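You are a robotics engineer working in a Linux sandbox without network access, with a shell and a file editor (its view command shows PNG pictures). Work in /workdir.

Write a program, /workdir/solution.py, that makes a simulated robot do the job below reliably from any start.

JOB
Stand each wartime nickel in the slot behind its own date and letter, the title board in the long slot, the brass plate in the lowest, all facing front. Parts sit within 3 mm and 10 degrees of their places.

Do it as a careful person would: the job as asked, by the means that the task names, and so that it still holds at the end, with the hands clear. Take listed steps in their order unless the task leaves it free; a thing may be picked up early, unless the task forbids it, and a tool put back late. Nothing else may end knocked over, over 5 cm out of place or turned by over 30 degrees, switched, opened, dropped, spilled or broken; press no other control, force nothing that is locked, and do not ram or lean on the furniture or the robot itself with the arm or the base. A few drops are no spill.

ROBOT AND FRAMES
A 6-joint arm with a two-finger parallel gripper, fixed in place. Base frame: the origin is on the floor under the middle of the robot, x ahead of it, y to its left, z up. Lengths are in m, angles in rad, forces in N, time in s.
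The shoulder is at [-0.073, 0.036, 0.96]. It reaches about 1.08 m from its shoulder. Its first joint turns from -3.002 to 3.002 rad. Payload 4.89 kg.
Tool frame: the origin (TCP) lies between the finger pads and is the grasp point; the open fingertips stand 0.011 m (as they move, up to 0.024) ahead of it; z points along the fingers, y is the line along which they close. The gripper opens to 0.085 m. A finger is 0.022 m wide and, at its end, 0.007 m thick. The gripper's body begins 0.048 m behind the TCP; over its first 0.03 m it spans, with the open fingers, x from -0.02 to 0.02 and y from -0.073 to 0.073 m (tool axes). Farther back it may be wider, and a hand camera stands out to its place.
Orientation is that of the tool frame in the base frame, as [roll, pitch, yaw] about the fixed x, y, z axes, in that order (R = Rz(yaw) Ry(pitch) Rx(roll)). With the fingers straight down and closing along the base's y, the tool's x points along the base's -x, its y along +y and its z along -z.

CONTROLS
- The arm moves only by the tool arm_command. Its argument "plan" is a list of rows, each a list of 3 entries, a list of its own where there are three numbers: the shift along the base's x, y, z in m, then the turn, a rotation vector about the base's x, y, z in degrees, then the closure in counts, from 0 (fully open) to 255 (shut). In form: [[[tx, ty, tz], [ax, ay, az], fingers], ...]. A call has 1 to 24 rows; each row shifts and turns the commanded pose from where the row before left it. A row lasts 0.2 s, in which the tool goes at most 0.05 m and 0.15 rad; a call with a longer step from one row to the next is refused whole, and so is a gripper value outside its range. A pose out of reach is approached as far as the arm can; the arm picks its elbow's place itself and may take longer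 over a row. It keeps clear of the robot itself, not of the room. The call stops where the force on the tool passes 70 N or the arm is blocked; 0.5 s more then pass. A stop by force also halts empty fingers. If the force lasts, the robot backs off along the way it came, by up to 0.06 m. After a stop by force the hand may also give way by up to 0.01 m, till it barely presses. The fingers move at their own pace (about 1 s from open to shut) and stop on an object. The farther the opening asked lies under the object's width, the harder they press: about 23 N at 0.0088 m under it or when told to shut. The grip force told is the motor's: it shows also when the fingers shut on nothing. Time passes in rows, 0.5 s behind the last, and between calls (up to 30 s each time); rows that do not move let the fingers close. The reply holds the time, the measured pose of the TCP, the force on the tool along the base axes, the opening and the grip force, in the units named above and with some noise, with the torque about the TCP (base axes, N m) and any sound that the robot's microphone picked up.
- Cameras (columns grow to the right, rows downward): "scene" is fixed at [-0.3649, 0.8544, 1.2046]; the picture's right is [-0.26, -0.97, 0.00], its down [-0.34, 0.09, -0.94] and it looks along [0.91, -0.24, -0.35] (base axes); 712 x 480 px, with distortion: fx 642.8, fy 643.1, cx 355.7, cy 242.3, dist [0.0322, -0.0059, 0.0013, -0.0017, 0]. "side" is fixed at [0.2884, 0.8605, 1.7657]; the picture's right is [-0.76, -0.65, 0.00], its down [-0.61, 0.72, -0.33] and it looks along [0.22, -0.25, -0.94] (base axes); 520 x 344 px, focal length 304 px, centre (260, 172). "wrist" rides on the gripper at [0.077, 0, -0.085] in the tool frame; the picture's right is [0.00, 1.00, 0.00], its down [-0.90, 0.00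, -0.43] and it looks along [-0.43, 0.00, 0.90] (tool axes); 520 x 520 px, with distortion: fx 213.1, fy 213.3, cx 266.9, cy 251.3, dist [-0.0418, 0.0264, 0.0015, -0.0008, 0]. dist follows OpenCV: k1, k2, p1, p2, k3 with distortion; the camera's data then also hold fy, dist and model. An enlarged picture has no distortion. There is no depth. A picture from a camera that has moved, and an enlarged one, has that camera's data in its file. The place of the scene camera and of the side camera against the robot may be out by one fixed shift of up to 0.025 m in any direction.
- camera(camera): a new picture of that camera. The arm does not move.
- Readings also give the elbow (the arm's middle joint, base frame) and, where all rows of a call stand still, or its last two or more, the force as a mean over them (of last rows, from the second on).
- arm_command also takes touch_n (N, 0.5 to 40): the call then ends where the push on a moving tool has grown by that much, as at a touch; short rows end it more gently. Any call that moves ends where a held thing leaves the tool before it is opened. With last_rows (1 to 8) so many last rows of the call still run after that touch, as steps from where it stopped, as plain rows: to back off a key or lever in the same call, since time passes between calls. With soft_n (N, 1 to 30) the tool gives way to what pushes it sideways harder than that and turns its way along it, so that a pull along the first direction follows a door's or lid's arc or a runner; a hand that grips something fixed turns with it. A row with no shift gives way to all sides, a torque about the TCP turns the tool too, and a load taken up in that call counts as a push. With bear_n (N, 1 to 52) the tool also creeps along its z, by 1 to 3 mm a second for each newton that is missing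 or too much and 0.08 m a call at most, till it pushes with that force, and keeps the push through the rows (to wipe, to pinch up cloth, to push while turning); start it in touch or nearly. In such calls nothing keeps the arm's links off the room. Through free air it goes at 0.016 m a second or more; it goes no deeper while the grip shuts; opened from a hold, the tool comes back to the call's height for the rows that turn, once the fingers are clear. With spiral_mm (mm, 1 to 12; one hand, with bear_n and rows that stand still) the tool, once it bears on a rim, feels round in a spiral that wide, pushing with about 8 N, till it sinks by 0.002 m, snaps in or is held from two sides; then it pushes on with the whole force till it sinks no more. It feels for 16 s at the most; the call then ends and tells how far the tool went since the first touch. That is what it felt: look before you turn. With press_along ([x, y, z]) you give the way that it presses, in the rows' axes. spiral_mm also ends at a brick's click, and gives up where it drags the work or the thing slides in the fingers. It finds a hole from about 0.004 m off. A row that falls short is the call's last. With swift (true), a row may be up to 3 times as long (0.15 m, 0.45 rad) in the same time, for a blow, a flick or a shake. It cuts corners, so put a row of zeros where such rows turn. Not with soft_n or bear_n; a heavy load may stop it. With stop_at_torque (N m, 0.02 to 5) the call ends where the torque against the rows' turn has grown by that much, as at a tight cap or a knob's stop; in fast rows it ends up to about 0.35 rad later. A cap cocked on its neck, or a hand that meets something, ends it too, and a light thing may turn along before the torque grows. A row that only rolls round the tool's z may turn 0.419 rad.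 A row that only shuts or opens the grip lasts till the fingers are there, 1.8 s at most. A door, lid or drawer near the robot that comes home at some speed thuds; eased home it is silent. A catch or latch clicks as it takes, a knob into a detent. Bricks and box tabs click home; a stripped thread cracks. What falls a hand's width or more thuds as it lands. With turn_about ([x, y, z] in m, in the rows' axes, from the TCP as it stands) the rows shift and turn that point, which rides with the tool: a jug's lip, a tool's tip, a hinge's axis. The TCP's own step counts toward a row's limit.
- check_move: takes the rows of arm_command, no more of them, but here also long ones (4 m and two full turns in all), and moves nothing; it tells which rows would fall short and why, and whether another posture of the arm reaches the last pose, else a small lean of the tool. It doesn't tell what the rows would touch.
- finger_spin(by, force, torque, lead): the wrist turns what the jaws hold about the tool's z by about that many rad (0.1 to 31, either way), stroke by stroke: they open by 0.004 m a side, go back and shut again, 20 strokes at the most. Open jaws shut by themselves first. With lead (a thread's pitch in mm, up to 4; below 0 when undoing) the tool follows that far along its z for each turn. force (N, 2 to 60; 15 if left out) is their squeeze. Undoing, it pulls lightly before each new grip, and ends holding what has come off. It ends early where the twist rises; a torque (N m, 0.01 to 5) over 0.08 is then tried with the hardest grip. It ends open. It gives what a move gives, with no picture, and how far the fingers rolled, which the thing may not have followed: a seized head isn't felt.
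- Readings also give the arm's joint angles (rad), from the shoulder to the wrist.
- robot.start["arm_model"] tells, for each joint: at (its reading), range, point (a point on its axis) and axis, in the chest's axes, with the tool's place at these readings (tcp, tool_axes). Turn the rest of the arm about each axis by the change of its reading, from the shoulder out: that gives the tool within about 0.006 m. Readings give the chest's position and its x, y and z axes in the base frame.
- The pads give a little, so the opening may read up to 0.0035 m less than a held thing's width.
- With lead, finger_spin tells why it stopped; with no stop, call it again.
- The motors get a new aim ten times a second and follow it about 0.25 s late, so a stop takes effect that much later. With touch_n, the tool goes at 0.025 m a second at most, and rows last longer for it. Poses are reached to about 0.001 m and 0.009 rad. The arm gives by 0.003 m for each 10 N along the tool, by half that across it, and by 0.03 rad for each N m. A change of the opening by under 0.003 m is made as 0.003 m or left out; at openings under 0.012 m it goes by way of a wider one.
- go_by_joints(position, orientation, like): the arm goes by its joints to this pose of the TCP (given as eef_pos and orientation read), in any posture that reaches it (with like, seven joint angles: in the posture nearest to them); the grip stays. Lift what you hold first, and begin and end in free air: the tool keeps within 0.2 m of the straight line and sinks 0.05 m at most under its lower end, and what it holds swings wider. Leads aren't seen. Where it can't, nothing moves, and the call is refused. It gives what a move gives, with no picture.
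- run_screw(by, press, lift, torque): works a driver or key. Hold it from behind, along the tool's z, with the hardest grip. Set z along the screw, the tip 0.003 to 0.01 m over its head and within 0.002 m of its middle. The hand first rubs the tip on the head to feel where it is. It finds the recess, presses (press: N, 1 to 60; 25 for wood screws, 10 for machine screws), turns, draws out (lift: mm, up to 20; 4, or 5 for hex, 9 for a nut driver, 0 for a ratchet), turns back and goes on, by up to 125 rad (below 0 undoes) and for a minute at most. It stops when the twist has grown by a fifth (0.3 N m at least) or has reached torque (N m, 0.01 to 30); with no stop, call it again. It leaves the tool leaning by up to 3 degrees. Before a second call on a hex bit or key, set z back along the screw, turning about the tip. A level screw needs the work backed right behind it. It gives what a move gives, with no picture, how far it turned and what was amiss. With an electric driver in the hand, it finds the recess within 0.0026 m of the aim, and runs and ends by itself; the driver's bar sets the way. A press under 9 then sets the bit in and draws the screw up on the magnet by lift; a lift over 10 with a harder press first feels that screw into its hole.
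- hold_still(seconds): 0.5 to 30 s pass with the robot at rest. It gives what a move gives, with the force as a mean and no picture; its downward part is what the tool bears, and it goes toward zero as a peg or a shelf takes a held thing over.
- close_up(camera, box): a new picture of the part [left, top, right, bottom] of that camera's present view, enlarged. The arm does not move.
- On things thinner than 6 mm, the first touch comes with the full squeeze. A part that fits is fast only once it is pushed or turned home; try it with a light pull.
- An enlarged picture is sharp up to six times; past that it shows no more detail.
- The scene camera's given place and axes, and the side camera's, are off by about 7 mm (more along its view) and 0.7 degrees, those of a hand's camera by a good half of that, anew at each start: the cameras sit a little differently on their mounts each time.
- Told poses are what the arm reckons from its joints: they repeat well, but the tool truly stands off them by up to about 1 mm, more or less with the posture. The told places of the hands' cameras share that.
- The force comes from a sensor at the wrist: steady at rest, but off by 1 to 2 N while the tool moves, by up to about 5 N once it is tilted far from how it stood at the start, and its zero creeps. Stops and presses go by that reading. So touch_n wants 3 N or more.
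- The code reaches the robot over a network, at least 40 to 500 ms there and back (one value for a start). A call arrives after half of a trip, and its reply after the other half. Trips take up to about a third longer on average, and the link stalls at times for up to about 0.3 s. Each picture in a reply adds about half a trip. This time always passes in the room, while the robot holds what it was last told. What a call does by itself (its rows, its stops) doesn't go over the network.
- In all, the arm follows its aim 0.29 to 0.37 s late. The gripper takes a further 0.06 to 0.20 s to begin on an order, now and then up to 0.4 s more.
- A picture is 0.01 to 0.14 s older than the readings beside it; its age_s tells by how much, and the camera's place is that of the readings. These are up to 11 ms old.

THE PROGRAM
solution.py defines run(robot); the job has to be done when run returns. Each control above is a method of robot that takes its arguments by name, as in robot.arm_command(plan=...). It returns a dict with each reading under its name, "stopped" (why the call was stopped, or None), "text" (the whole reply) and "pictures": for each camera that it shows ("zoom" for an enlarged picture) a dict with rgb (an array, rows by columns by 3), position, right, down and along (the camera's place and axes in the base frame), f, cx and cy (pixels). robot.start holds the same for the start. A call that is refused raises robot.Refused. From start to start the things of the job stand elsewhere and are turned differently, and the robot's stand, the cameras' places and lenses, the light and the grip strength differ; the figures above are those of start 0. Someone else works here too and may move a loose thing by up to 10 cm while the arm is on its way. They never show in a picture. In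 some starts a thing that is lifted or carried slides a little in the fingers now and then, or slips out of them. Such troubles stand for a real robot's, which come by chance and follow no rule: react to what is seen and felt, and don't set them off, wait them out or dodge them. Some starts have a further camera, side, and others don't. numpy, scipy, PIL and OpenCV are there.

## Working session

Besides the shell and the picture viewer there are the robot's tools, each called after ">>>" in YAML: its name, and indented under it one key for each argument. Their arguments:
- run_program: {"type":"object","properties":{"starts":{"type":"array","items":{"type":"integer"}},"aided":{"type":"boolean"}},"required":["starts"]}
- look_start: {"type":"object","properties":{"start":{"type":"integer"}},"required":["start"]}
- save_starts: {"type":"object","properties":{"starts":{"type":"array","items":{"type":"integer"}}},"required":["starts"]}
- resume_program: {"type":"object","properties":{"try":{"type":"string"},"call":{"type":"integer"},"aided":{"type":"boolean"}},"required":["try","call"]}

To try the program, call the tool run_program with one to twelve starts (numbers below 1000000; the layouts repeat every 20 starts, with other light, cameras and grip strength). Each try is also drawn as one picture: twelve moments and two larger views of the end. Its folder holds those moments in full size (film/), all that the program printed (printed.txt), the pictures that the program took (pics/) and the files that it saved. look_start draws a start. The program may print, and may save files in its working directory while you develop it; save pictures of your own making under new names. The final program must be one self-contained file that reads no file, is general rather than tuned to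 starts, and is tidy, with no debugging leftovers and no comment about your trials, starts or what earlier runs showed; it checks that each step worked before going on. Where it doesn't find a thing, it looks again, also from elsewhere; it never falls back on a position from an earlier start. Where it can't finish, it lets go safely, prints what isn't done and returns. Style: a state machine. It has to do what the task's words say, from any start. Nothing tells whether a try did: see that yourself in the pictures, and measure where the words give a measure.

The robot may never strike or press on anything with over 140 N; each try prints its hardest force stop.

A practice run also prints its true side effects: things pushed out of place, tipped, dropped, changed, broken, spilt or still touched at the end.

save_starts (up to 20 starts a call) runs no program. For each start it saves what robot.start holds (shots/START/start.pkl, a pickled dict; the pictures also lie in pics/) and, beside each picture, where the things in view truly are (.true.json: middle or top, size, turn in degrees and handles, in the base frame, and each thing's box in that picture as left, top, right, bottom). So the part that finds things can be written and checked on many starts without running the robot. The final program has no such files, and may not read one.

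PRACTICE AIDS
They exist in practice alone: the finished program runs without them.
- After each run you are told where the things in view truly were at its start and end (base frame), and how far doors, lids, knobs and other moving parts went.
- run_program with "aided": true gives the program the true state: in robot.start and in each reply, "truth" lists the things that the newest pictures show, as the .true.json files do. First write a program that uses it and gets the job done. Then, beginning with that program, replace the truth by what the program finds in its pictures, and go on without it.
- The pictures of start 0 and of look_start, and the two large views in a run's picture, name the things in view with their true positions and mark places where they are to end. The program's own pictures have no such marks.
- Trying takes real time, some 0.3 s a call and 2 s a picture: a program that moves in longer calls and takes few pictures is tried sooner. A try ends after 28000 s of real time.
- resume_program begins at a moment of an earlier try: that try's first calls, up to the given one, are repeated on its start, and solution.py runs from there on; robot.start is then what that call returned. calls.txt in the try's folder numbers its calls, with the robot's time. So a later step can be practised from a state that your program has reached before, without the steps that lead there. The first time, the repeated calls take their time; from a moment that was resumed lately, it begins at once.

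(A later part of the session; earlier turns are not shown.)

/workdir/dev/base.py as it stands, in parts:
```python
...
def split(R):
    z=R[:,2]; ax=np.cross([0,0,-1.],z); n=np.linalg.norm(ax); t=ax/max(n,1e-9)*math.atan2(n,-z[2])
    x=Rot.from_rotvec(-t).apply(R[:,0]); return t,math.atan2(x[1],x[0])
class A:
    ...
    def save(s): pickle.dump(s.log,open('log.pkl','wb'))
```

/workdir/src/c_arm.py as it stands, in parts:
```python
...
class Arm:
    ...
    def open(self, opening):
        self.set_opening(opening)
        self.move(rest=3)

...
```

```bash
cd /workdir && cat src/a_model.py src/d_plan.py
```

```text
"""Stands the wartime nickels, the title board and the brass plate in the stepped stand.

The hand camera finds every thing by its lettering. It is first calibrated on the stand's
labels; each part is then sighted, gripped, carried, lowered by touch and checked.
Poses are 4x4 matrices, lengths are in metres. A part's and the stand's x runs along the
lettering, y to the back and z up.
"""
import base64
import functools
import itertools
import math

import cv2
import numpy as np
from scipy.optimize import least_squares, linear_sum_assignment
from scipy.spatial.transform import Rotation

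MM = 0.001
DEG = math.pi / 180
UP = np.array([0.0, 0.0, 1.0])


# ---------------------------------------------------------------- poses

def pose(position=(0, 0, 0), rotation=np.eye(3)):
    result = np.eye(4)
    result[:3, :3] = rotation
    result[:3, 3] = position
    return result


def turn(vector):
    return pose(rotation=cv2.Rodrigues(np.array(vector, float))[0])


def upright(position, yaw):
    return pose(position) @ turn(UP * yaw)


def inverse(frame):
    return pose(-frame[:3, 3] @ frame[:3, :3], frame[:3, :3].T)


def shifted(frame, shift):
    return pose(shift) @ frame


def carry(frame, points):
    """The points as the frame, or each of several frames, places them."""
    origin = frame[:3, 3] if frame.ndim == 2 else frame[..., None, :3, 3]
    return np.asarray(points) @ frame[..., :3, :3].swapaxes(-1, -2) + origin


def nudged(frame, change):
    """The frame shifted by change[:3] and turned by change[3:], both in its own axes."""
    return frame @ pose(change[:3]) @ turn(change[3:6])


def turn_between(first, second):
    return Rotation.from_matrix(second[:3, :3] @ first[:3, :3].T).as_rotvec()


def angle_between(first, second):
    return float(np.linalg.norm(turn_between(first, second)))


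def distance(first, second):
    return float(np.linalg.norm(first[:3, 3] - second[:3, 3]))


def bearing(vector):
    return math.atan2(vector[1], vector[0])


def heading(angle):
    return np.array([math.cos(angle), math.sin(angle), 0.0])


def lattice(size, count):
    """Points that fill a box of that size, so many along each edge."""
    return np.array(list(itertools.product(np.linspace(-0.5, 0.5, count), repeat=3))) * size


def corners(size):
    return lattice(size, 2)


# ---------------------------------------------------------------- the things

# One-bit picture of the lettering at 0.2 mm a pixel: the pieces of the dates and the plate's
# words in the top row, the title board's words below.
LETTERING = """
@SHEET@
"""
SHEET = cv2.imdecode(np.frombuffer(base64.b64decode(LETTERING), np.uint8), 0) / np.float32(255)
SHEET_PITCH = 0.2 * MM
DATES = ["1942 P", "1942 S", "1943 P", "1943 D", "1943 S", "1944 P", "1944 D", "1944 S",
         "1945 P", "1945 D", "1945 S"]
FACE = pose(rotation=[[1, 0, 0], [0, 0, -1], [0, 1, 0]])
QUARTER_TURNS = [turn([0, quarter * math.pi / 2, 0]) for quarter in range(4)]
HALF_TURNS = [np.eye(4), turn(UP * math.pi)]
BRASS_TONES = ("etched", "dull")


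def without_sheen(flat, pitch, tone):
    """Words on brass are faint beside its sheen, so in their tones only the strokes are kept."""
    if tone not in BRASS_TONES:
        return flat
    return flat - cv2.GaussianBlur(flat, (0, 1), 3 * MM / pitch)


class Print:
    """Lettering on a thing: its picture, its place there and the tone in which it is bright."""

    def __init__(self, ink, width, place, tone, date=None):
        self.ink, self.place, self.tone, self.date = ink, place, tone, date
        self.size = np.array([width, width * ink.shape[0] / ink.shape[1]])

    def picture(self, pitch, blur=0.7):
        cols, rows = np.round(self.size / pitch).astype(int)
        step = pitch * self.ink.shape[1] / self.size[0]
        soft = cv2.GaussianBlur(self.ink, (0, 0), blur * step)
        across, down = np.array(self.ink.shape[::-1]) - 1 - step * np.array([cols - 1, rows - 1])
        grid = np.array([[step, 0, across / 2], [0, step, down / 2]])
        picture = cv2.warpAffine(soft, grid, (cols, rows), borderMode=cv2.BORDER_REPLICATE,
                                 flags=cv2.INTER_LINEAR | cv2.WARP_INVERSE_MAP)
        return without_sheen(picture, pitch, self.tone)


def date_ink(date):
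    """The date set from its pieces. Dates are printed to one width, so a wide D shrinks them."""
    digit, letter = 105 + 40 * "2345".index(date[3]), 265 + 50 * "PDS".index(date[5])
    ink = np.zeros((60, 210), np.float32)
    ink[5:55, 5:110] = SHEET[:50, :105]
    ink[5:55, 110:150] = SHEET[:50, digit:digit + 40]
    ink[5:55, 160:210] = SHEET[:50, letter:letter + 50]
    scale = 0.9846 if date[5] == "D" else 1.0
    return cv2.warpAffine(ink, np.array([[scale, 0, 6.5 * (1 - scale)],
                                         [0, scale, 29.5 * (1 - scale)]]), (210, 60))


DATE_INK = {date: date_ink(date) for date in DATES}
DATE_INK[None] = np.mean(list(DATE_INK.values()), axis=0)


class Kind:
    """A sort of part: its size, how deep its slot is and how high its rest on the tray."""

    def __init__(self, size, slot_depth, rest_height, overlap, lean):
        self.size = np.array(size) * MM
        self.slot_depth, self.rest_height = slot_depth * MM, rest_height * MM
        self.overlap, self.lean = overlap * MM, lean * DEG
        self.spins = QUARTER_TURNS if size[0] == size[2] else QUARTER_TURNS[::2]

    def height(self, frame):
        """How high the part stands when it is turned so."""
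        return np.abs(frame[2, :3]) @ self.size

    def face_print(self, ink, width, x, z, tone):
        place = pose([x * MM, -self.size[1] / 2, z * MM]) @ FACE
        return Print(ink, width * MM, place, tone)


HOLDER = Kind((50, 6, 50), 9, 9, 25, 3.0)
TITLE = Kind((160, 6, 85), 19, 20, 28, 2.0)
PLATE = Kind((70, 4, 28), 8, 9, 13, 4.0)
KINDS = (HOLDER, TITLE, PLATE)
TRAY_SIZE = np.array([240, 200, 8]) * MM
BACK_REST = np.array([0, 68, 0]) * MM


def holder_prints(date):
    return [HOLDER.face_print(DATE_INK[date], 43.0, 0, 16.5, "white")]


TITLE_PRINTS = [TITLE.face_print(SHEET[52:115, 0:355], 70.5, -32.3, 27.7, "gold"),
                TITLE.face_print(SHEET[52:115, 355:680], 64.5, 35.3, 27.7, "gold"),
                TITLE.face_print(SHEET[137:197, 160:520], 71.5, 0, 11.1, "gold")]
# The brass mirrors what is around it, so its words may differ from it in colour alone, and its
# top edge shines.
PLATE_PRINTS = [PLATE.face_print(SHEET[:50, 415:715], 59.1, 0, 3.3, tone) for tone in BRASS_TONES]
PLATE_EDGE = Print(np.pad(np.ones((20, 345), np.float32), 15), 75 * MM,
                   pose(UP * PLATE.size[2] / 2), "paper")

STAND_SIZE = np.array([260, 200, 70]) * MM
STEPS = [(-100 * MM, 14 * MM), (-72 * MM, 30 * MM), (-24 * MM, 50 * MM), (24 * MM, 70 * MM)]
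LABELS = np.array([[63 * (k - (count - 1) / 2), -60.75 + 48 * row, 30.3 + 20 * row]
                   for row, count in enumerate((4, 4, 3)) for k in range(count)]) * MM
LABEL_SIZE = np.array([46, 15]) * MM
LABEL_TO_SLOT = np.array([0, 15, -0.3]) * MM
LONG_SLOT = np.array([0, 86.1, 70]) * MM
LOWEST_SLOT = np.array([0, -87.7, 14]) * MM


def label_print(index, date):
    return Print(DATE_INK[date], 42 * MM, pose(LABELS[index]), "dark", date)


class Part:
    """A thing to be stood, and what is known of it."""

    def __init__(self, name, kind, prints, mouth=None):
        self.name, self.kind, self.prints = name, kind, prints
        self.marks = prints + [PLATE_EDGE] * (kind is PLATE)
        self.mouth = mouth      # the mouth of its own slot, in the stand's frame
        self.rest = None        # its frame as it stood on its tray
        self.pose = None        # its frame as last seen, or None while it is missing
        self.last = None        # its frame before it went missing
        self.berth = None       # its frame in the stand's, while it is in a slot there
        self.shade = None
        self.read = True        # whether its lettering has shown which way round it is
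        self.moved = False
        self.placed = False
        self.leans = False      # whether it is in its place but for leaning
        self.attempts = 0
        self.searches = 0
        self.barred = []        # grasps that have failed on it

    def berth_at(self, mouth, spin=np.eye(4)):
        """The part's frame in the stand's, when it is stood in that slot and turned so."""
        return shifted(spin, mouth + UP * (self.kind.height(spin) / 2 - self.kind.slot_depth))

    @property
    def seat(self):
        return self.berth_at(self.mouth)

    def mislay(self):
        if self.pose is not None:
            self.last = self.pose
        self.pose, self.berth, self.placed, self.leans = None, None, False, False


# ---------------------------------------------------------------- planning a grasp

STEEPEST = 61 * DEG
HOVER = 12 * MM
REGRASP_COST = 8
TILTS = np.arange(-6, 7) * 7.5 * DEG
SHARES = (0, -0.15, 0.15, -0.3, 0.3)    # of a part's length, by which a grasp is off its middle


class Grasp:
    """A way to hold a part: the tool's pose in the part's frame and the openings used.

    slack is the room left between part and fingers on the way in, and give a shift of the
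    hand that is allowed for where the fingertips go right down to what the part lies on.
    """

    def __init__(self, tip, width, by_faces, cost, slack, give=np.zeros(3)):
        self.width, self.by_faces, self.cost, self.give = width, by_faces, cost, give
        self.force = 12 if cost < 6 else 7
        self.tool = tip @ pose([0, 0, -fingertip(width)])
        self.wide, self.narrow = width + slack * MM, width + 6.3 * MM
        self.tight = self.narrow > FULL_OPENING

    def points(self, opening):
        """The hand in the part's frame: open, shut, and open on its way in."""
        points = hand_points(opening)
        return carry(self.tool, np.vstack([points, hand_points(self.width)[::3],
                                           points[::2] - [0, 0, 20 * MM]])) + self.give

    def ways_in(self, frame):
        """The tool's poses from beside the part to where the fingers shut.

        Where they barely span a lying part, one finger pushes it along while the other swings
        down past its far edge.
        """
        goal = frame @ self.tool
        if not self.tight:
            return [goal]
        across = goal[:3, 1] * (1 if goal[2, 1] > 0 else -1)
        axis = np.cross(across, frame[:3, 1] * np.sign(frame[2, 1]))
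        hinge = pose(frame[:3, 3] - across * self.width / 2)
        return [shifted(hinge @ turn(axis * roll * DEG) @ inverse(hinge) @ goal, across * push * MM)
                for push, roll in zip((-5, *np.linspace(2, 8, 10)), (9, *np.linspace(9, 0, 10)))]


def from_above(point, yaw, tilt, overlap):
    """The fingertips' pose when they overlap a top edge at that point by so much."""
    return tool_pose(point - UP * overlap / 2, yaw, tilt) @ pose([0, 0, overlap / 2])


def grasps_of(kind):
    """All the grasps of a kind of part, whichever of its edges is uppermost."""
    for spin, roll in itertools.product(QUARTER_TURNS, HALF_TURNS):
        width, thickness, height = (np.abs(spin[:3, :3]) @ kind.size).round(4)
        top, overlap = UP * height / 2, 7 * MM if kind is PLATE else kind.overlap
        for tilt, share in itertools.product(TILTS, SHARES):
            tip = from_above(top + [share * width, 0, 0], 0, [0, tilt, 0], overlap)
            cost = 4 * (kind is PLATE) + 2 * abs(share)
            yield Grasp(spin @ tip @ roll, thickness, True, cost, 10)
        for tilt in TILTS[1:-1] if width < FULL_OPENING - 10 * MM else []:
            tip = from_above(top, math.pi / 2, [tilt, 0, 0], kind.overlap)
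            yield Grasp(spin @ tip @ roll, width, False, 4 * (kind is not PLATE), 14)
        # A part that lies is pinched by its edges with one corner of the fingertips.
        shares = [] if width > FULL_OPENING else SHARES if kind is TITLE else [0.2, 0.38]
        tilts = np.array([30, 37.5, 45, 52.5, 60, 75, 90]) * DEG
        for tilt, side, share, under in itertools.product(tilts, (-1, 1), shares, (0, 4 * MM)):
            corner = [0, side * (thickness / 2 + under), share * height]
            tip = tool_pose(corner, math.pi / 2, [side * tilt, 0, 0])
            yield Grasp(spin @ tip @ pose([-side * HALF_FINGER, 0, 0]) @ roll, width, False,
                        (6 if under else 8) + 4 * abs(share), 20 if kind is TITLE else 14,
                        carry(spin, [0, 0 if under else -side * 3 * MM, 0]))


def pinches_of(kind):
    """Shallow grasps of the top edge, opened wide enough for a part that leans."""
    for tilt, yaw in itertools.product(TILTS, (0, math.pi)):
        tip = from_above(UP * kind.size[2] / 2, yaw, [0, tilt, 0], 10 * MM)
        yield Grasp(tip, kind.size[1], True, 0, 28)


def is_upright(frame):
    return abs(frame[2, 1]) < 0.05


def leaning(frame, kind, lean):
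    """The part leant in its slot."""
    pivot = pose(frame[:3, 3] + UP * (kind.slot_depth - kind.height(frame)) / 2)
    return pivot @ turn(np.cross(frame[:3, 1], UP) * lean) @ inverse(pivot) @ frame


class Planner:
    """Chooses among some grasps of one kind of part."""

    def __init__(self, arm, kind, grasps):
        self.arm, self.kind = arm, kind
        body = [(np.eye(4), kind.size)]
        self.grasps = [g for g in grasps
                       if clearances(carry(g.tool, hand_points(g.wide)), body) > 3 * MM]
        self.tools = np.array([g.tool for g in self.grasps])
        self.by_faces = np.array([g.by_faces for g in self.grasps])
        self.cost = np.array([g.cost for g in self.grasps])
        self.taking = np.array([g.points(g.wide) for g in self.grasps], np.float32)
        self.leaving = np.array([g.points(g.narrow) for g in self.grasps], np.float32)

    def reach(self, frame):
        """For each grasp the cost of the arm's posture, and the part's frame leant to suit it."""
        arm, kind = self.arm, self.kind
        leans = np.array([0, -0.5, 0.5, -1, 1] if is_upright(frame) else [0]) * kind.lean
        frames = np.array([leaning(frame, kind, lean) for lean in leans])
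        tools = frames[:, None] @ self.tools
        spare = np.min([arm.spare(tools), arm.spare(tools @ pose([0, 0, -kind.overlap - 8 * MM])),
                        arm.spare(shifted(tools, UP * (kind.slot_depth + HOVER))),
                        arm.spare(shifted(tools, UP * 55 * MM)) + 9 * MM], axis=0)
        tilt = np.arccos(np.clip(-tools[..., 2, 2], -1, 1))
        cost = (np.abs(leans[:, None]) / (0.6 * DEG) + np.maximum(14 * MM - spare, 0) / (4 * MM)
                + tilt / (30 * DEG) + np.maximum(tilt - 45 * DEG, 0) / (10 * DEG)
                + np.maximum(np.abs(arm.posture(tools)[2]) - 2.8, 0) * 10)
        cost[(spare < LEAST_SPARE) | (tilt > STEEPEST)] = np.inf
        cost[1:, ~self.by_faces] = np.inf
        return cost.min(axis=0), frames[cost.argmin(axis=0)]

    def stance(self, frame, obstacles, taking, among=True):
        """For each grasp the cost of taking or leaving the part at that frame."""
        cost, frames = self.reach(frame)
        cost[~(np.isfinite(cost) & among)] = np.inf
        open_ones = np.flatnonzero(np.isfinite(cost))
        tools = frames[open_ones] @ self.tools[open_ones]
        points = carry(frames[open_ones].astype(np.float32),
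                       (self.taking if taking else self.leaving)[open_ones])
        room = np.minimum(clearances(points, obstacles),
                          clearances(self.arm.links(tools), obstacles, LINK_RADIUS))
        cost[open_ones] += np.where(room > 1 * MM, (ROOMY - room) / (1.5 * MM), np.inf)
        if not taking:
            pads = tools[:, :3, 3] + 10 * MM * tools[:, :3, 2] - frame[:3, 3]
            cost[open_ones] += np.abs(pads @ np.cross(frame[:3, 1], UP)) * 4 / self.kind.size[0]
        return cost

    def first_move(self, take, targets, obstacles):
        """The cheapest way to targets[0], where need be with new grasps at the other targets.

        take is the cost of each grasp at the start. Gives the whole cost, the first grasp and
        the number of the first target.
        """
        among = np.isfinite(take) | (len(targets) > 1)
        leave = np.array([self.stance(target, obstacles, False, among) for target in targets])
        left = np.r_[0, np.full(len(targets) - 1, np.inf)]
        if len(targets) > 1:
            retake = np.array([self.stance(target, obstacles, True) for target in targets[1:]])
            for _ in range(3):
                onward = (leave + left[:, None]).min(axis=0) + self.cost
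                left[1:] = REGRASP_COST + (retake + onward).min(axis=1)
        total = take + self.cost + leave + left[:, None]
        target, grasp = np.unravel_index(total.argmin(), total.shape)
        return total.min(), self.grasps[grasp], target

    def leant(self, frame, grasp):
        return self.reach(frame)[1][self.grasps.index(grasp)]
```

```bash
cd /workdir && cat src/f_job.py
```

```text
# ---------------------------------------------------------------- the job

MOST_STATES = 900
MOST_ATTEMPTS = 16
MOST_SEARCHES = 3
TOUCH = 5
STAND_OUTLINE = corners([0.26, 0.14, 0.04]) + [0, -0.012, 0.05]
AROUND = np.array([[-0.14, 0, 0.21], [-0.04, 0.11, 0.23], [0.06, 0, 0.23], [-0.04, -0.11, 0.23]])
# Shifts in mm along and across a slot at which to feel for it. A part that is held by its edges
# may sit askew, so it is also twisted by some degrees.
FEELS_BY_FACES = [(0, 0), (2.5, 0), (-2.5, 0), (5, 0), (-5, 0), (0, 1.8), (0, -1.8), (7.5, 0),
                  (-7.5, 0)]
FEELS_BY_EDGES = [(0, 0), (0, 0, 3), (0, 0, -3), (0, 2), (0, -2), (2, 0), (-2, 0), (0, 1.7, 3.5),
                  (0, 1.7, -3.5), (0, -1.7, 3.5), (0, -1.7, -3.5), (0, 4), (0, -4), (0, 6)]


class Job:
    """The state machine. Each state is a method that returns the next one, or None at the end."""

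    def __init__(self, robot):
        self.robot = robot
        self.arm = Arm(robot)
        self.eye = Eye(self.arm)
        self.room = Room(self.arm.base[2] - 0.2)
        self.planners = {kind: Planner(self.arm, kind, grasps_of(kind)) for kind in KINDS}
        self.chance = np.random.default_rng(0)
        self.part = None        # the part being dealt with
        self.fresh = None       # the part that has just been sighted
        self.grasp = None
        self.in_hand = None     # the held part's frame in the tool's
        self.source = None      # the tool's pose on taking it
        self.target = None      # the frame at which it is to be set down
        self.leads = [(0, 0)]   # how far the slots have led the tool aside, in the stand's axes
        self.misses = 0
        self.scans = 0
        self.inspected = False

    def run(self):
        state = self.find_stand
        for _ in range(MOST_STATES):
            state = self.step(state)
            if state is None:
                return
        if self.in_hand is not None:
            self.step(self.put_back)
        self.finish()

    def step(self, state):
        try:
            return state()
        except Slipped:
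            return self.lose
        except self.robot.Refused:
            return self.regain

    # ------------------------------------------------------------ moving and looking

    def headroom(self, tools):
        """How far the tool must rise for the arm and its load to clear all that stands."""
        boxes = self.room.fixtures() + self.room.others()
        tops = [carry(frame, corners(size))[:, 2].max() for frame, size in boxes]
        tops += [self.room.table + STAND_SIZE[2] + part.kind.height(part.last)
                 for part in self.room.parts if part.pose is None and part.last is not None]
        points = hand_points(0.05)
        if self.in_hand is not None:
            points = np.vstack([points, carry(self.in_hand, corners(self.part.kind.size))])
        lowest = min(carry(tools, points)[..., 2].min(),
                     self.arm.links(tools)[..., 2].min() - LINK_RADIUS)
        return max(max(self.room.table + 0.1, *tops) + 18 * MM - lowest, 0)

    def aloft(self, tool):
        return shifted(tool, UP * self.headroom(tool))

    def cross_to(self, goal, rest=2):
        """Goes up and across until the tool is over the goal, clear of all that stands."""
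        start, over = self.aloft(self.arm.aim), self.aloft(goal)
        extra = UP * self.headroom(np.array(self.arm.path(start, over, 0.05)))
        route = [shifted(start, extra)] * 2 if distance(start, self.arm.aim) > 3 * MM else []
        return self.arm.move(*route, shifted(over, extra), over, rest=rest)

    def come_down_on(self, goal):
        """Goes over the goal and down to it, feeling its way. Tells whether it got there."""
        if not self.cross_to(goal):
            return False
        self.arm.tare()
        return self.arm.move(self.aloft(goal), goal, step=0.012, touch=TOUCH)

    def view_from(self, place, points, like=None):
        self.cross_to(self.eye.vantage(place, points, self.arm.aim if like is None else like))
        return self.eye.look(points)

    def view_of_face(self, frame, kind, also=(), side=0.0):
        """A view of a part that stands at the frame, and of some more points."""
        outline = np.vstack([carry(frame, corners(kind.size + [0.03, 0.02, 0.01])), *also])
        offset = (turn(UP * side) @ frame)[:3, 1] * -0.115 + UP * 0.185
        return self.view_from(frame[:3, 3] + offset * (1.35 if kind is TITLE else 1), outline)

    def scan_views(self):
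        """Wide views of the table about where the stand was or the fixed camera looks.

        Close views of what looks like slots follow: in a bright light only those show the labels.
        """
        scene, stand = self.robot.start["pictures"]["scene"], self.room.stand
        aim = scene["position"] + scene["along"] * 1.15 if stand is None else stand[:3, 3]
        hints = []
        for side in (0, 1, 2, -1, -2):
            angle = bearing(aim - self.arm.base) + (side + self.chance.normal(0, 0.2)) * 22 * DEG
            spot = self.arm.base * [1, 1, 0] + heading(angle) * 0.76 + UP * self.room.table
            view = self.view_from(spot - 0.1 * heading(angle) + 0.42 * UP,
                                  carry(upright(spot, angle), corners([0.45, 0.5, 0])),
                                  tool_pose(spot, angle + math.pi))
            yield view
            hints += stand_guesses(view, self.room.table, True)
        for _, hint in sorted(hints, key=lambda hint: -hint[0])[:6]:
            place = self.chance.normal([0, -0.06, 0.28], [0.06, 0.04, 0.01])
            yield self.view_from(carry(hint, place), carry(hint, STAND_OUTLINE))

    def resight_stand(self, toward=(0, 0, 0)):
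        """Looks at the stand from its front, or else for it. Gives the view, or None.

        A held part then hangs low over the top step, whence a fall would do the least harm.
        """
        for retry in range(3):
            stand = self.room.stand
            place = np.array(toward) * [0.5, 0.15, 0] + [0, -0.037, 0.265 + 0.045 * retry]
            like = tool_pose(stand[:3, 3], bearing(-stand[:, 1]))
            view = self.view_from(carry(stand, place), carry(stand, STAND_OUTLINE), like)
            if self.room.note_stand(view, True):
                if distance(stand, self.room.stand) < 15 * MM:
                    return view
            elif not any(self.room.note_stand(wide, True) for wide in self.scan_views()):
                break
        return None

    # ------------------------------------------------------------ finding things

    def find_stand(self):
        self.scans += 1
        for view in self.scan_views() if self.scans <= MOST_SEARCHES else []:
            for rise in (0, 0.035, -0.035):
                found = self.room.spot_stand(view, self.room.table + rise, LOOSE)
                if found:
                    self.room.stand = found[0]
                    return self.calibrate
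        return self.find_stand if self.scans < MOST_SEARCHES else self.finish

    def calibrate(self):
        """Fits the camera's mount and the stand's frame to views from several sides."""
        room, groups = self.room, []
        stances = ((0, -28), (-80, 0), (-140, 10), (0, 12), (80, -20), (140, 0))
        for yaw, tilt in stances * 2:
            middle = carry(room.stand, LABELS.mean(axis=0))
            tool = tool_pose(middle, bearing(self.arm.base - middle) + yaw * DEG)
            tool = tool @ turn([0, tilt * DEG, 0]) @ pose(-CAMERA[:3, 3] + [0.035, 0, -0.25])
            self.cross_to(self.arm.drawn_in(tool, 10 * MM))
            view = self.eye.look(carry(room.stand, STAND_OUTLINE))
            found = room.spot_stand(view, room.stand[2, 3], LOOSE, [room.stand])
            if found:
                groups.append(found[1])
                if self.fit_mount(sum(groups, []), found[0]) > 0.9:
                    groups = groups[-1:]
                    self.fit_mount(groups[0], found[0])
            complete = len({s.lettering for group in groups for s in group}) == len(LABELS)
            if complete and len(groups) >= len(stances):
                break
        if not complete or len(groups) < 3:
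            return self.find_stand
        views = [group[0].view for group in groups]
        scores = sum(np.array([date_scores(view, room.stand, label) for label in room.labels])
                     for view in views)
        dates = [DATES[k] for k in linear_sum_assignment(-scores)[1]]
        room.labels = [label_print(k, date) for k, date in enumerate(dates)]
        for label, date in zip(LABELS, dates):
            room.named[date].mouth = label + LABEL_TO_SLOT
        self.fit_mount(sight_all(views, room.stand, room.labels, 2 * MM), room.stand)
        room.table = room.stand[2, 3]
        return self.survey

    def fit_mount(self, sightings, prior):
        """Sets the mount and the stand's frame; gives the worst view's error in pixels."""
        views = {s.view for s in sightings}
        spread = np.r_[[5 * MM] * 3, [0.6 * DEG] * 3, LOOSE]

        def misfit(change):
            for view in views:
                view.set_mount(change[:6] * spread[:6])
            frame = nudged(prior, change[6:] * spread[6:])
            return np.concatenate([s.misfit(frame) / 0.3 for s in sightings] + [change])
        change = least_squares(misfit, np.zeros(12), loss="soft_l1", f_scale=2.0).x
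        misfit(change)
        self.eye.mount = change[:6] * spread[:6]
        self.room.stand = nudged(prior, change[6:] * spread[6:])
        return max(np.median([np.abs(s.misfit(self.room.stand)).mean()
                              for s in sightings if s.view is view]) for view in views)

    def survey_spots(self):
        """Frames to look at from the front: beside the stand, and around the parts found there."""
        room, seen = self.room, []
        middle = bearing(room.stand[:3, 3] - self.arm.base)
        foot = self.arm.base * [1, 1, 0] + UP * (room.table + 0.04)

        def novelty(frame):
            return min([1 / (1 + distance(frame, room.stand))] + [distance(frame, s) for s in seen])
        for radius, side in ((0.77, 25), (0.84, 38), (0.66, 32), (0.84, 14), (0.76, 45)):
            for angle in middle + (np.array([side, -side]) + self.chance.normal(0, 1.5, 2)) * DEG:
                yield upright(foot + heading(angle) * radius, angle - math.pi / 2)
            for _ in range(2):
                found = [p.pose for p in room.parts if p.pose is not None and not p.moved]
                if found:
                    seen.append(max(found, key=novelty))
                    yield seen[-1]

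    def survey(self):
        """Looks over the trays until each part that has not been handled yet is found."""
        def missing():
            return [part for part in self.room.parts if part.pose is None and not part.moved]
        for spot in self.survey_spots():
            if not missing():
                break
            outward = self.arm.outward(spot[:3, 3])
            like = tool_pose(spot[:3, 3], bearing(-outward), np.cross(outward, UP) * 0.5)
            area = carry(spot, corners([0.32, 0.27, 0]))
            self.room.note_standing(self.view_from(carry(spot, [0, -0.23, 0.26]), area, like))
        for part in missing():
            part.searches += 1
        return self.choose

    def search(self):
        """Looks for a part where it may have come to lie, from several sides."""
        part, room = self.part, self.room
        part.mislay()
        part.searches += 1
        for spot in room.landing_spots(part, self.chance.uniform(0, math.tau)):
            found = self.locate(part, spot)
            if found and np.linalg.norm((found[0][:3, 3] - spot)[:2]) > 0.07:
                found = self.locate(part, np.array([*found[0][:2, 3], spot[2]]))
            if found:
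                self.fresh = room.note_part(part, *found)
                break
        return self.choose

    def locate(self, part, spot):
        """The part's frame near that spot and the views that show its lettering; or None."""
        axes = upright(spot, bearing(spot - self.arm.base))
        area = carry(axes, corners([0.2, 0.2, 0.04]) * (1.35 if part.kind is TITLE else 1))
        places = carry(axes, AROUND + self.chance.normal(0, 8 * MM, AROUND.shape))
        views = [self.view_from(place, area) for place in places]
        found = self.room.spot_part(views, part, spot)
        if found and not found[1] and abs(found[0][2, 1]) < 0.5:
            return orient(views + [self.view_of_face(found[0], part.kind)], part, found[0])
        return found

    # ------------------------------------------------------------ choosing

    def plan(self, part, last=False):
        """The next move for a part as (cost, grasp, target), now or once all others are placed."""
        room, planner = self.room, self.planners[part.kind]
        others = room.others(part, seated=last)
        obstacles = room.fixtures() + others
        if self.in_hand is not None:
            take = np.where([grasp is self.grasp for grasp in planner.grasps], 0, np.inf)
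        else:
            take = planner.stance(part.pose, obstacles, True,
                                  [grasp not in part.barred for grasp in planner.grasps])
        targets = [room.seat_of(part)]
        cost, grasp, first = planner.first_move(take, targets, obstacles)
        if cost > REGRASP_COST + 7:
            targets += room.stopovers(part, others, self.arm.base)
            cost, grasp, first = planner.first_move(take, targets, obstacles)
        return cost, grasp, targets[first]

    def urgency(self, part, cost):
        """How much harder the part would be to place later on. Front rows go first."""
        if part.berth is not None:
            return math.inf
        return min(self.plan(part, last=True)[0], 50) - cost - 10 * part.mouth[1]

    def choose(self):
        room = self.room
        todo = [part for part in room.parts if not part.placed
                and part.attempts < MOST_ATTEMPTS and part.searches < MOST_SEARCHES]
        if not todo:
            return self.finish if self.inspected else self.inspect
        for self.part in todo:
            if self.part.pose is None:
                return self.survey if self.part.last is None else self.search
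            if self.part.leans and self.part.attempts < MOST_ATTEMPTS / 2:
                return self.straighten
        free = [p for p in todo if not room.covered(p, room.seat_of(p), room.others(p))]
        clear = [p for p in free if not room.covered(p, p.pose, room.others(p))]
        for group, kind in itertools.product((clear, free), KINDS):
            costs = {part: self.plan(part)[0] for part in group if part.kind is kind}
            ready = [part for part, cost in costs.items() if cost < math.inf]
            if ready:
                self.part = max(ready, key=lambda p: len(ready) > 1 and self.urgency(p, costs[p]))
                return self.sight_part
        self.part = min(todo, key=lambda part: part.attempts)
        self.part.attempts += 4
        self.part.barred.clear()
        return self.search

    # ------------------------------------------------------------ one part

    def sight_part(self):
        part, room = self.part, self.room
        if part is self.fresh:
            return self.take
        if part.moved:
            return self.search if part.berth is None else self.verify
        for side in (0, 30 * DEG):
            if room.note_resting(self.view_of_face(part.rest, part.kind, side=side), part):
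                return self.take
        part.attempts += 1
        for other in room.parts:
            if not other.moved:
                other.mislay()
        return self.survey

    def close_on(self, frame):
        """Shuts the fingers round the part at that frame. Tells whether it is held."""
        arm, grasp = self.arm, self.grasp
        entry, *onward = grasp.ways_in(frame)
        before = entry @ pose([0, 0, -self.part.kind.overlap - 8 * MM])
        tip = [0, 0, fingertip(grasp.width)]
        self.fresh, self.inspected = None, False
        arm.set_opening(grasp.wide)
        if not self.come_down_on(before):
            return False
        arm.settle(before, tip)
        if arm.move(shifted(arm.aim, (entry - before)[:3, 3]), step=4 * MM, rest=1, touch=TOUCH):
            arm.settle(entry, tip)
        if distance(arm.tool, entry) < 2.5 * MM:
            if onward:
                trim = (arm.aim - entry)[:3, 3]
                arm.move(*(shifted(tool, trim) for tool in onward), step=2 * MM)
            if arm.grip(grasp.width):
                self.source, self.in_hand = arm.tool, inverse(grasp.tool)
                self.in_hand[[0, 2], 3] = (inverse(arm.tool) @ frame)[[0, 2], 3]
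                return True
        arm.open(grasp.wide)
        arm.move(arm.aim @ inverse(entry) @ before, step=0.01)
        return False

    def take(self):
        part = self.part
        part.attempts += 1
        cost, self.grasp, _ = self.plan(part)
        if cost == math.inf:
            self.fresh = None
            return self.choose
        if not self.close_on(self.planners[part.kind].leant(part.pose, self.grasp)):
            part.barred.append(self.grasp)
            return self.sight_part
        part.mislay()
        part.moved, self.misses = True, 0
        return self.lift

    def straighten(self):
        """Pinches the top of a part that leans in its slot, which sets it upright."""
        part, room = self.part, self.room
        part.attempts += 3
        part.leans = False
        planner = Planner(self.arm, part.kind, pinches_of(part.kind))
        self.target = room.seat_of(part)
        costs = planner.stance(self.target, room.fixtures() + room.others(part), True)
        self.grasp = planner.grasps[costs.argmin()]
        if costs.min() < math.inf and self.close_on(planner.leant(self.target, self.grasp)):
            return self.release
        return self.choose

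    def lift(self):
        self.arm.move(shifted(self.arm.aim, UP * (self.part.kind.rest_height + 5 * MM)),
                      step=6 * MM, rest=0)
        return self.sight_slot

    def sight_slot(self):
        """Sights the stand with the part in hand, and settles on the slot to put it in."""
        cost, _, self.target = self.plan(self.part)
        if cost < math.inf and self.room.in_stand(self.target):
            stand = self.room.stand
            if not self.resight_stand(carry(inverse(stand), self.target[:3, 3])):
                return self.put_back
            self.target = self.room.stand @ inverse(stand) @ self.target
            if distance(stand, self.room.stand) > 3 * MM:
                cost, _, self.target = self.plan(self.part)
        if cost == math.inf:
            return self.put_back
        return self.insert if self.room.in_stand(self.target) else self.lay_down

    def goal(self, along=0, across=0, twist=0):
        """The tool's pose with the part at its target, or so far off it."""
        frame = self.planners[self.part.kind].leant(self.target, self.grasp)
        frame[:3, :3] = turn(UP * twist * DEG)[:3, :3] @ frame[:3, :3]
        shift = np.median(self.leads, axis=0) + [along * MM, across * MM]
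        return shifted(frame @ inverse(self.in_hand), self.room.stand[:3, :2] @ shift)

    def push(self, goal, force, soft=True):
        """Lowers the part on the goal and presses. Gives by how much it stays too high."""
        arm, depth = self.arm, self.part.kind.slot_depth
        middle = carry(goal, self.in_hand[:3, 3])
        foot = carry(inverse(goal), middle - UP * self.part.kind.height(self.target) / 2)
        arm.settle(shifted(goal, UP * (arm.aim - goal)[2, 3]), foot)
        arm.move(shifted(arm.aim, UP * ((goal - arm.aim)[2, 3] + depth + 3 * MM)),
                 step=3 * MM, rest=0, touch=TOUCH)
        arm.press(force, soft)
        return (arm.tool - goal)[2, 3]

    def draw_out(self, goal, height):
        """Lifts the part until it is that high over the goal, and goes there."""
        over = shifted(goal, UP * height)
        risen = shifted(self.arm.aim, UP * (over - self.arm.aim)[2, 3])
        self.arm.move(risen, risen, over, step=6 * MM)

    def note_lead(self):
        """Remembers how far aside of its goal the slot has taken the tool."""
        led = (self.arm.tool - self.goal())[:3, 3] @ self.room.stand[:3, :2]
        self.leads.append(np.median(self.leads, axis=0) + led)

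    def insert(self):
        """A part that has slid down in the fingers is in the slot although the tool stays high."""
        depth, goal = self.part.kind.slot_depth, self.goal()
        arrived = self.come_down_on(shifted(goal, UP * (depth + HOVER)))
        gap = self.push(goal, self.grasp.force) if arrived else (self.arm.tool - goal)[2, 3]
        if abs(gap) < 1.5 * MM:
            self.note_lead()
        if -4 * MM < gap < (6 if self.part.kind is HOLDER else 3) * MM:
            return self.release
        self.misses += 1
        self.draw_out(goal, max(gap, 0) + depth + 8 * MM)
        if self.misses == 1:
            return self.sight_slot
        return self.feel_about if 0 < gap < depth + 2 * HOVER else self.put_back

    def feel_about(self):
        """Sets a part straight on the wood before the slot, then finds the slot by touch."""
        depth, force = self.part.kind.slot_depth, self.grasp.force
        self.draw_out(self.goal(0, -7), (self.arm.aim - self.goal())[2, 3])
        rim = self.push(self.goal(0, -7), 1.6 * force, soft=False)
        if rim < 0.32 * depth:
            return self.release
        feels = FEELS_BY_FACES if self.grasp.by_faces else FEELS_BY_EDGES
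        for share, feel in itertools.product((0.68, 0.45), feels):
            self.draw_out(self.goal(*feel), rim + 8 * MM)
            if rim - self.push(self.goal(*feel), force) > share * depth:
                self.note_lead()
                return self.release
        self.draw_out(self.goal(), rim + 8 * MM)
        return self.put_back

    def twist_free(self):
        """Works the open fingers off a part that has jammed between them."""
        arm, start = self.arm, self.arm.tool
        for twist in (8, -8, 0, 13, -13, 0):
            if arm.opening < arm.widest + 0.25 * MM:
                break
            arm.press(6, soft=False)
            twisted = start @ turn(self.grasp.tool[1, :3] * twist * DEG)
            arm.move(pose(arm.aim[:3, 3], twisted[:3, :3]))

    def let_go(self):
        """Eases off slowly, lest the stand should rock; then opens and draws back."""
        arm = self.arm
        arm.move(arm.tool, step=1.2 * MM, rest=1)
        self.in_hand = None
        arm.open(self.grasp.narrow)
        if self.grasp.tight:
            self.twist_free()
        arm.move(arm.aim @ pose([0, 0, -self.part.kind.overlap - 8 * MM]), step=0.012, rest=0)

    def release(self):
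        self.part.pose, self.part.berth = self.target, inverse(self.room.stand) @ self.target
        self.part.barred.clear()
        self.let_go()
        return self.verify

    def set_down(self, goal, height):
        if self.come_down_on(shifted(goal, UP * height)):
            self.arm.press(4)
        self.part.last = self.arm.tool @ self.in_hand
        self.let_go()
        return self.search

    def lay_down(self):
        """Leaves the held part on a tray, to be taken anew."""
        self.part.barred.clear()
        return self.set_down(self.goal(), 4 * MM)

    def put_back(self):
        """Sets the held part down where it was taken from."""
        self.part.barred.append(self.grasp)
        self.part.attempts += 2
        return self.set_down(self.source, self.part.kind.rest_height + HOVER)

    def verify(self):
        """Checks that the part stands down in the slot, and which way round."""
        part, room, views = self.part, self.room, []
        for side in (0, 60 * DEG, -60 * DEG):
            labels = carry(room.stand, LABELS)
            nearest = labels[np.argsort(np.linalg.norm(labels - part.pose[:3, 3], axis=1))[:4]]
            also = (nearest[:, None] + corners([0.05, 0.05, 0])).reshape(-1, 3)
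            views.append(self.view_of_face(part.pose, part.kind, also, side))
            stand_seen = room.note_stand(views[-1], False)
            found = room.note_slotted(views, part)
            part = found or part
            if found and (part.placed or len(views) > 1):
                self.fresh = part
                return self.choose
            if not stand_seen:
                self.resight_stand()
        part.mislay()
        return self.choose

    # ------------------------------------------------------------ troubles and the end

    def lose(self):
        """The part has slipped out: it is to be looked for under the hand."""
        self.part.mislay()
        self.part.read = False
        self.part.last, self.in_hand = self.arm.tool @ self.in_hand, None
        return self.choose

    def regain(self):
        """After a refused call: takes new readings and goes on from where the arm is."""
        self.arm.read(self.robot.hold_still(seconds=0.5))
        self.arm.aim = self.arm.tool
        if self.in_hand is not None:
            return self.put_back
        return self.choose if self.room.parts[0].mouth is not None else self.find_stand

    def inspect(self):
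        """Checks once more that all the placed parts still stand as they should."""
        self.inspected = True
        view = self.resight_stand([0, -0.5, 0])
        for part in (part for part in self.room.parts if part.placed):
            found = view and self.room.note_slotted([view], part)
            if not (found and found.placed):
                self.part = found or part
                self.verify()
        return self.choose

    def finish(self):
        self.arm.move(shifted(self.aloft(self.arm.aim), UP * 0.03))
        missing = [part.name for part in self.room.parts if not part.placed]
        print("Not done: " + ", ".join(missing) if missing else "All parts stand in their slots.")


def run(robot):
    Job(robot).run()
```

```bash
cd /workdir && python3 - <<'E'
from PIL import Image, ImageDraw
names="029 297 306 333 335 344 355 357 372 374 376 378 393 395 397 399 413 415 417 419".split()
W=320
im=Image.new('RGB',(W*5,W*4))
for i,n in enumerate(names):
    p=Image.open(f'runs/045_start560/pics/{n}_zoom.png').convert('RGB'); p.thumbnail((W,W))
    ImageDraw.Draw(p).text((3,3),n,fill='yellow')
    im.paste(p,(W*(i%5),W*(i//5)))
im.save('m.png')
E
```

```text
(no output)
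```

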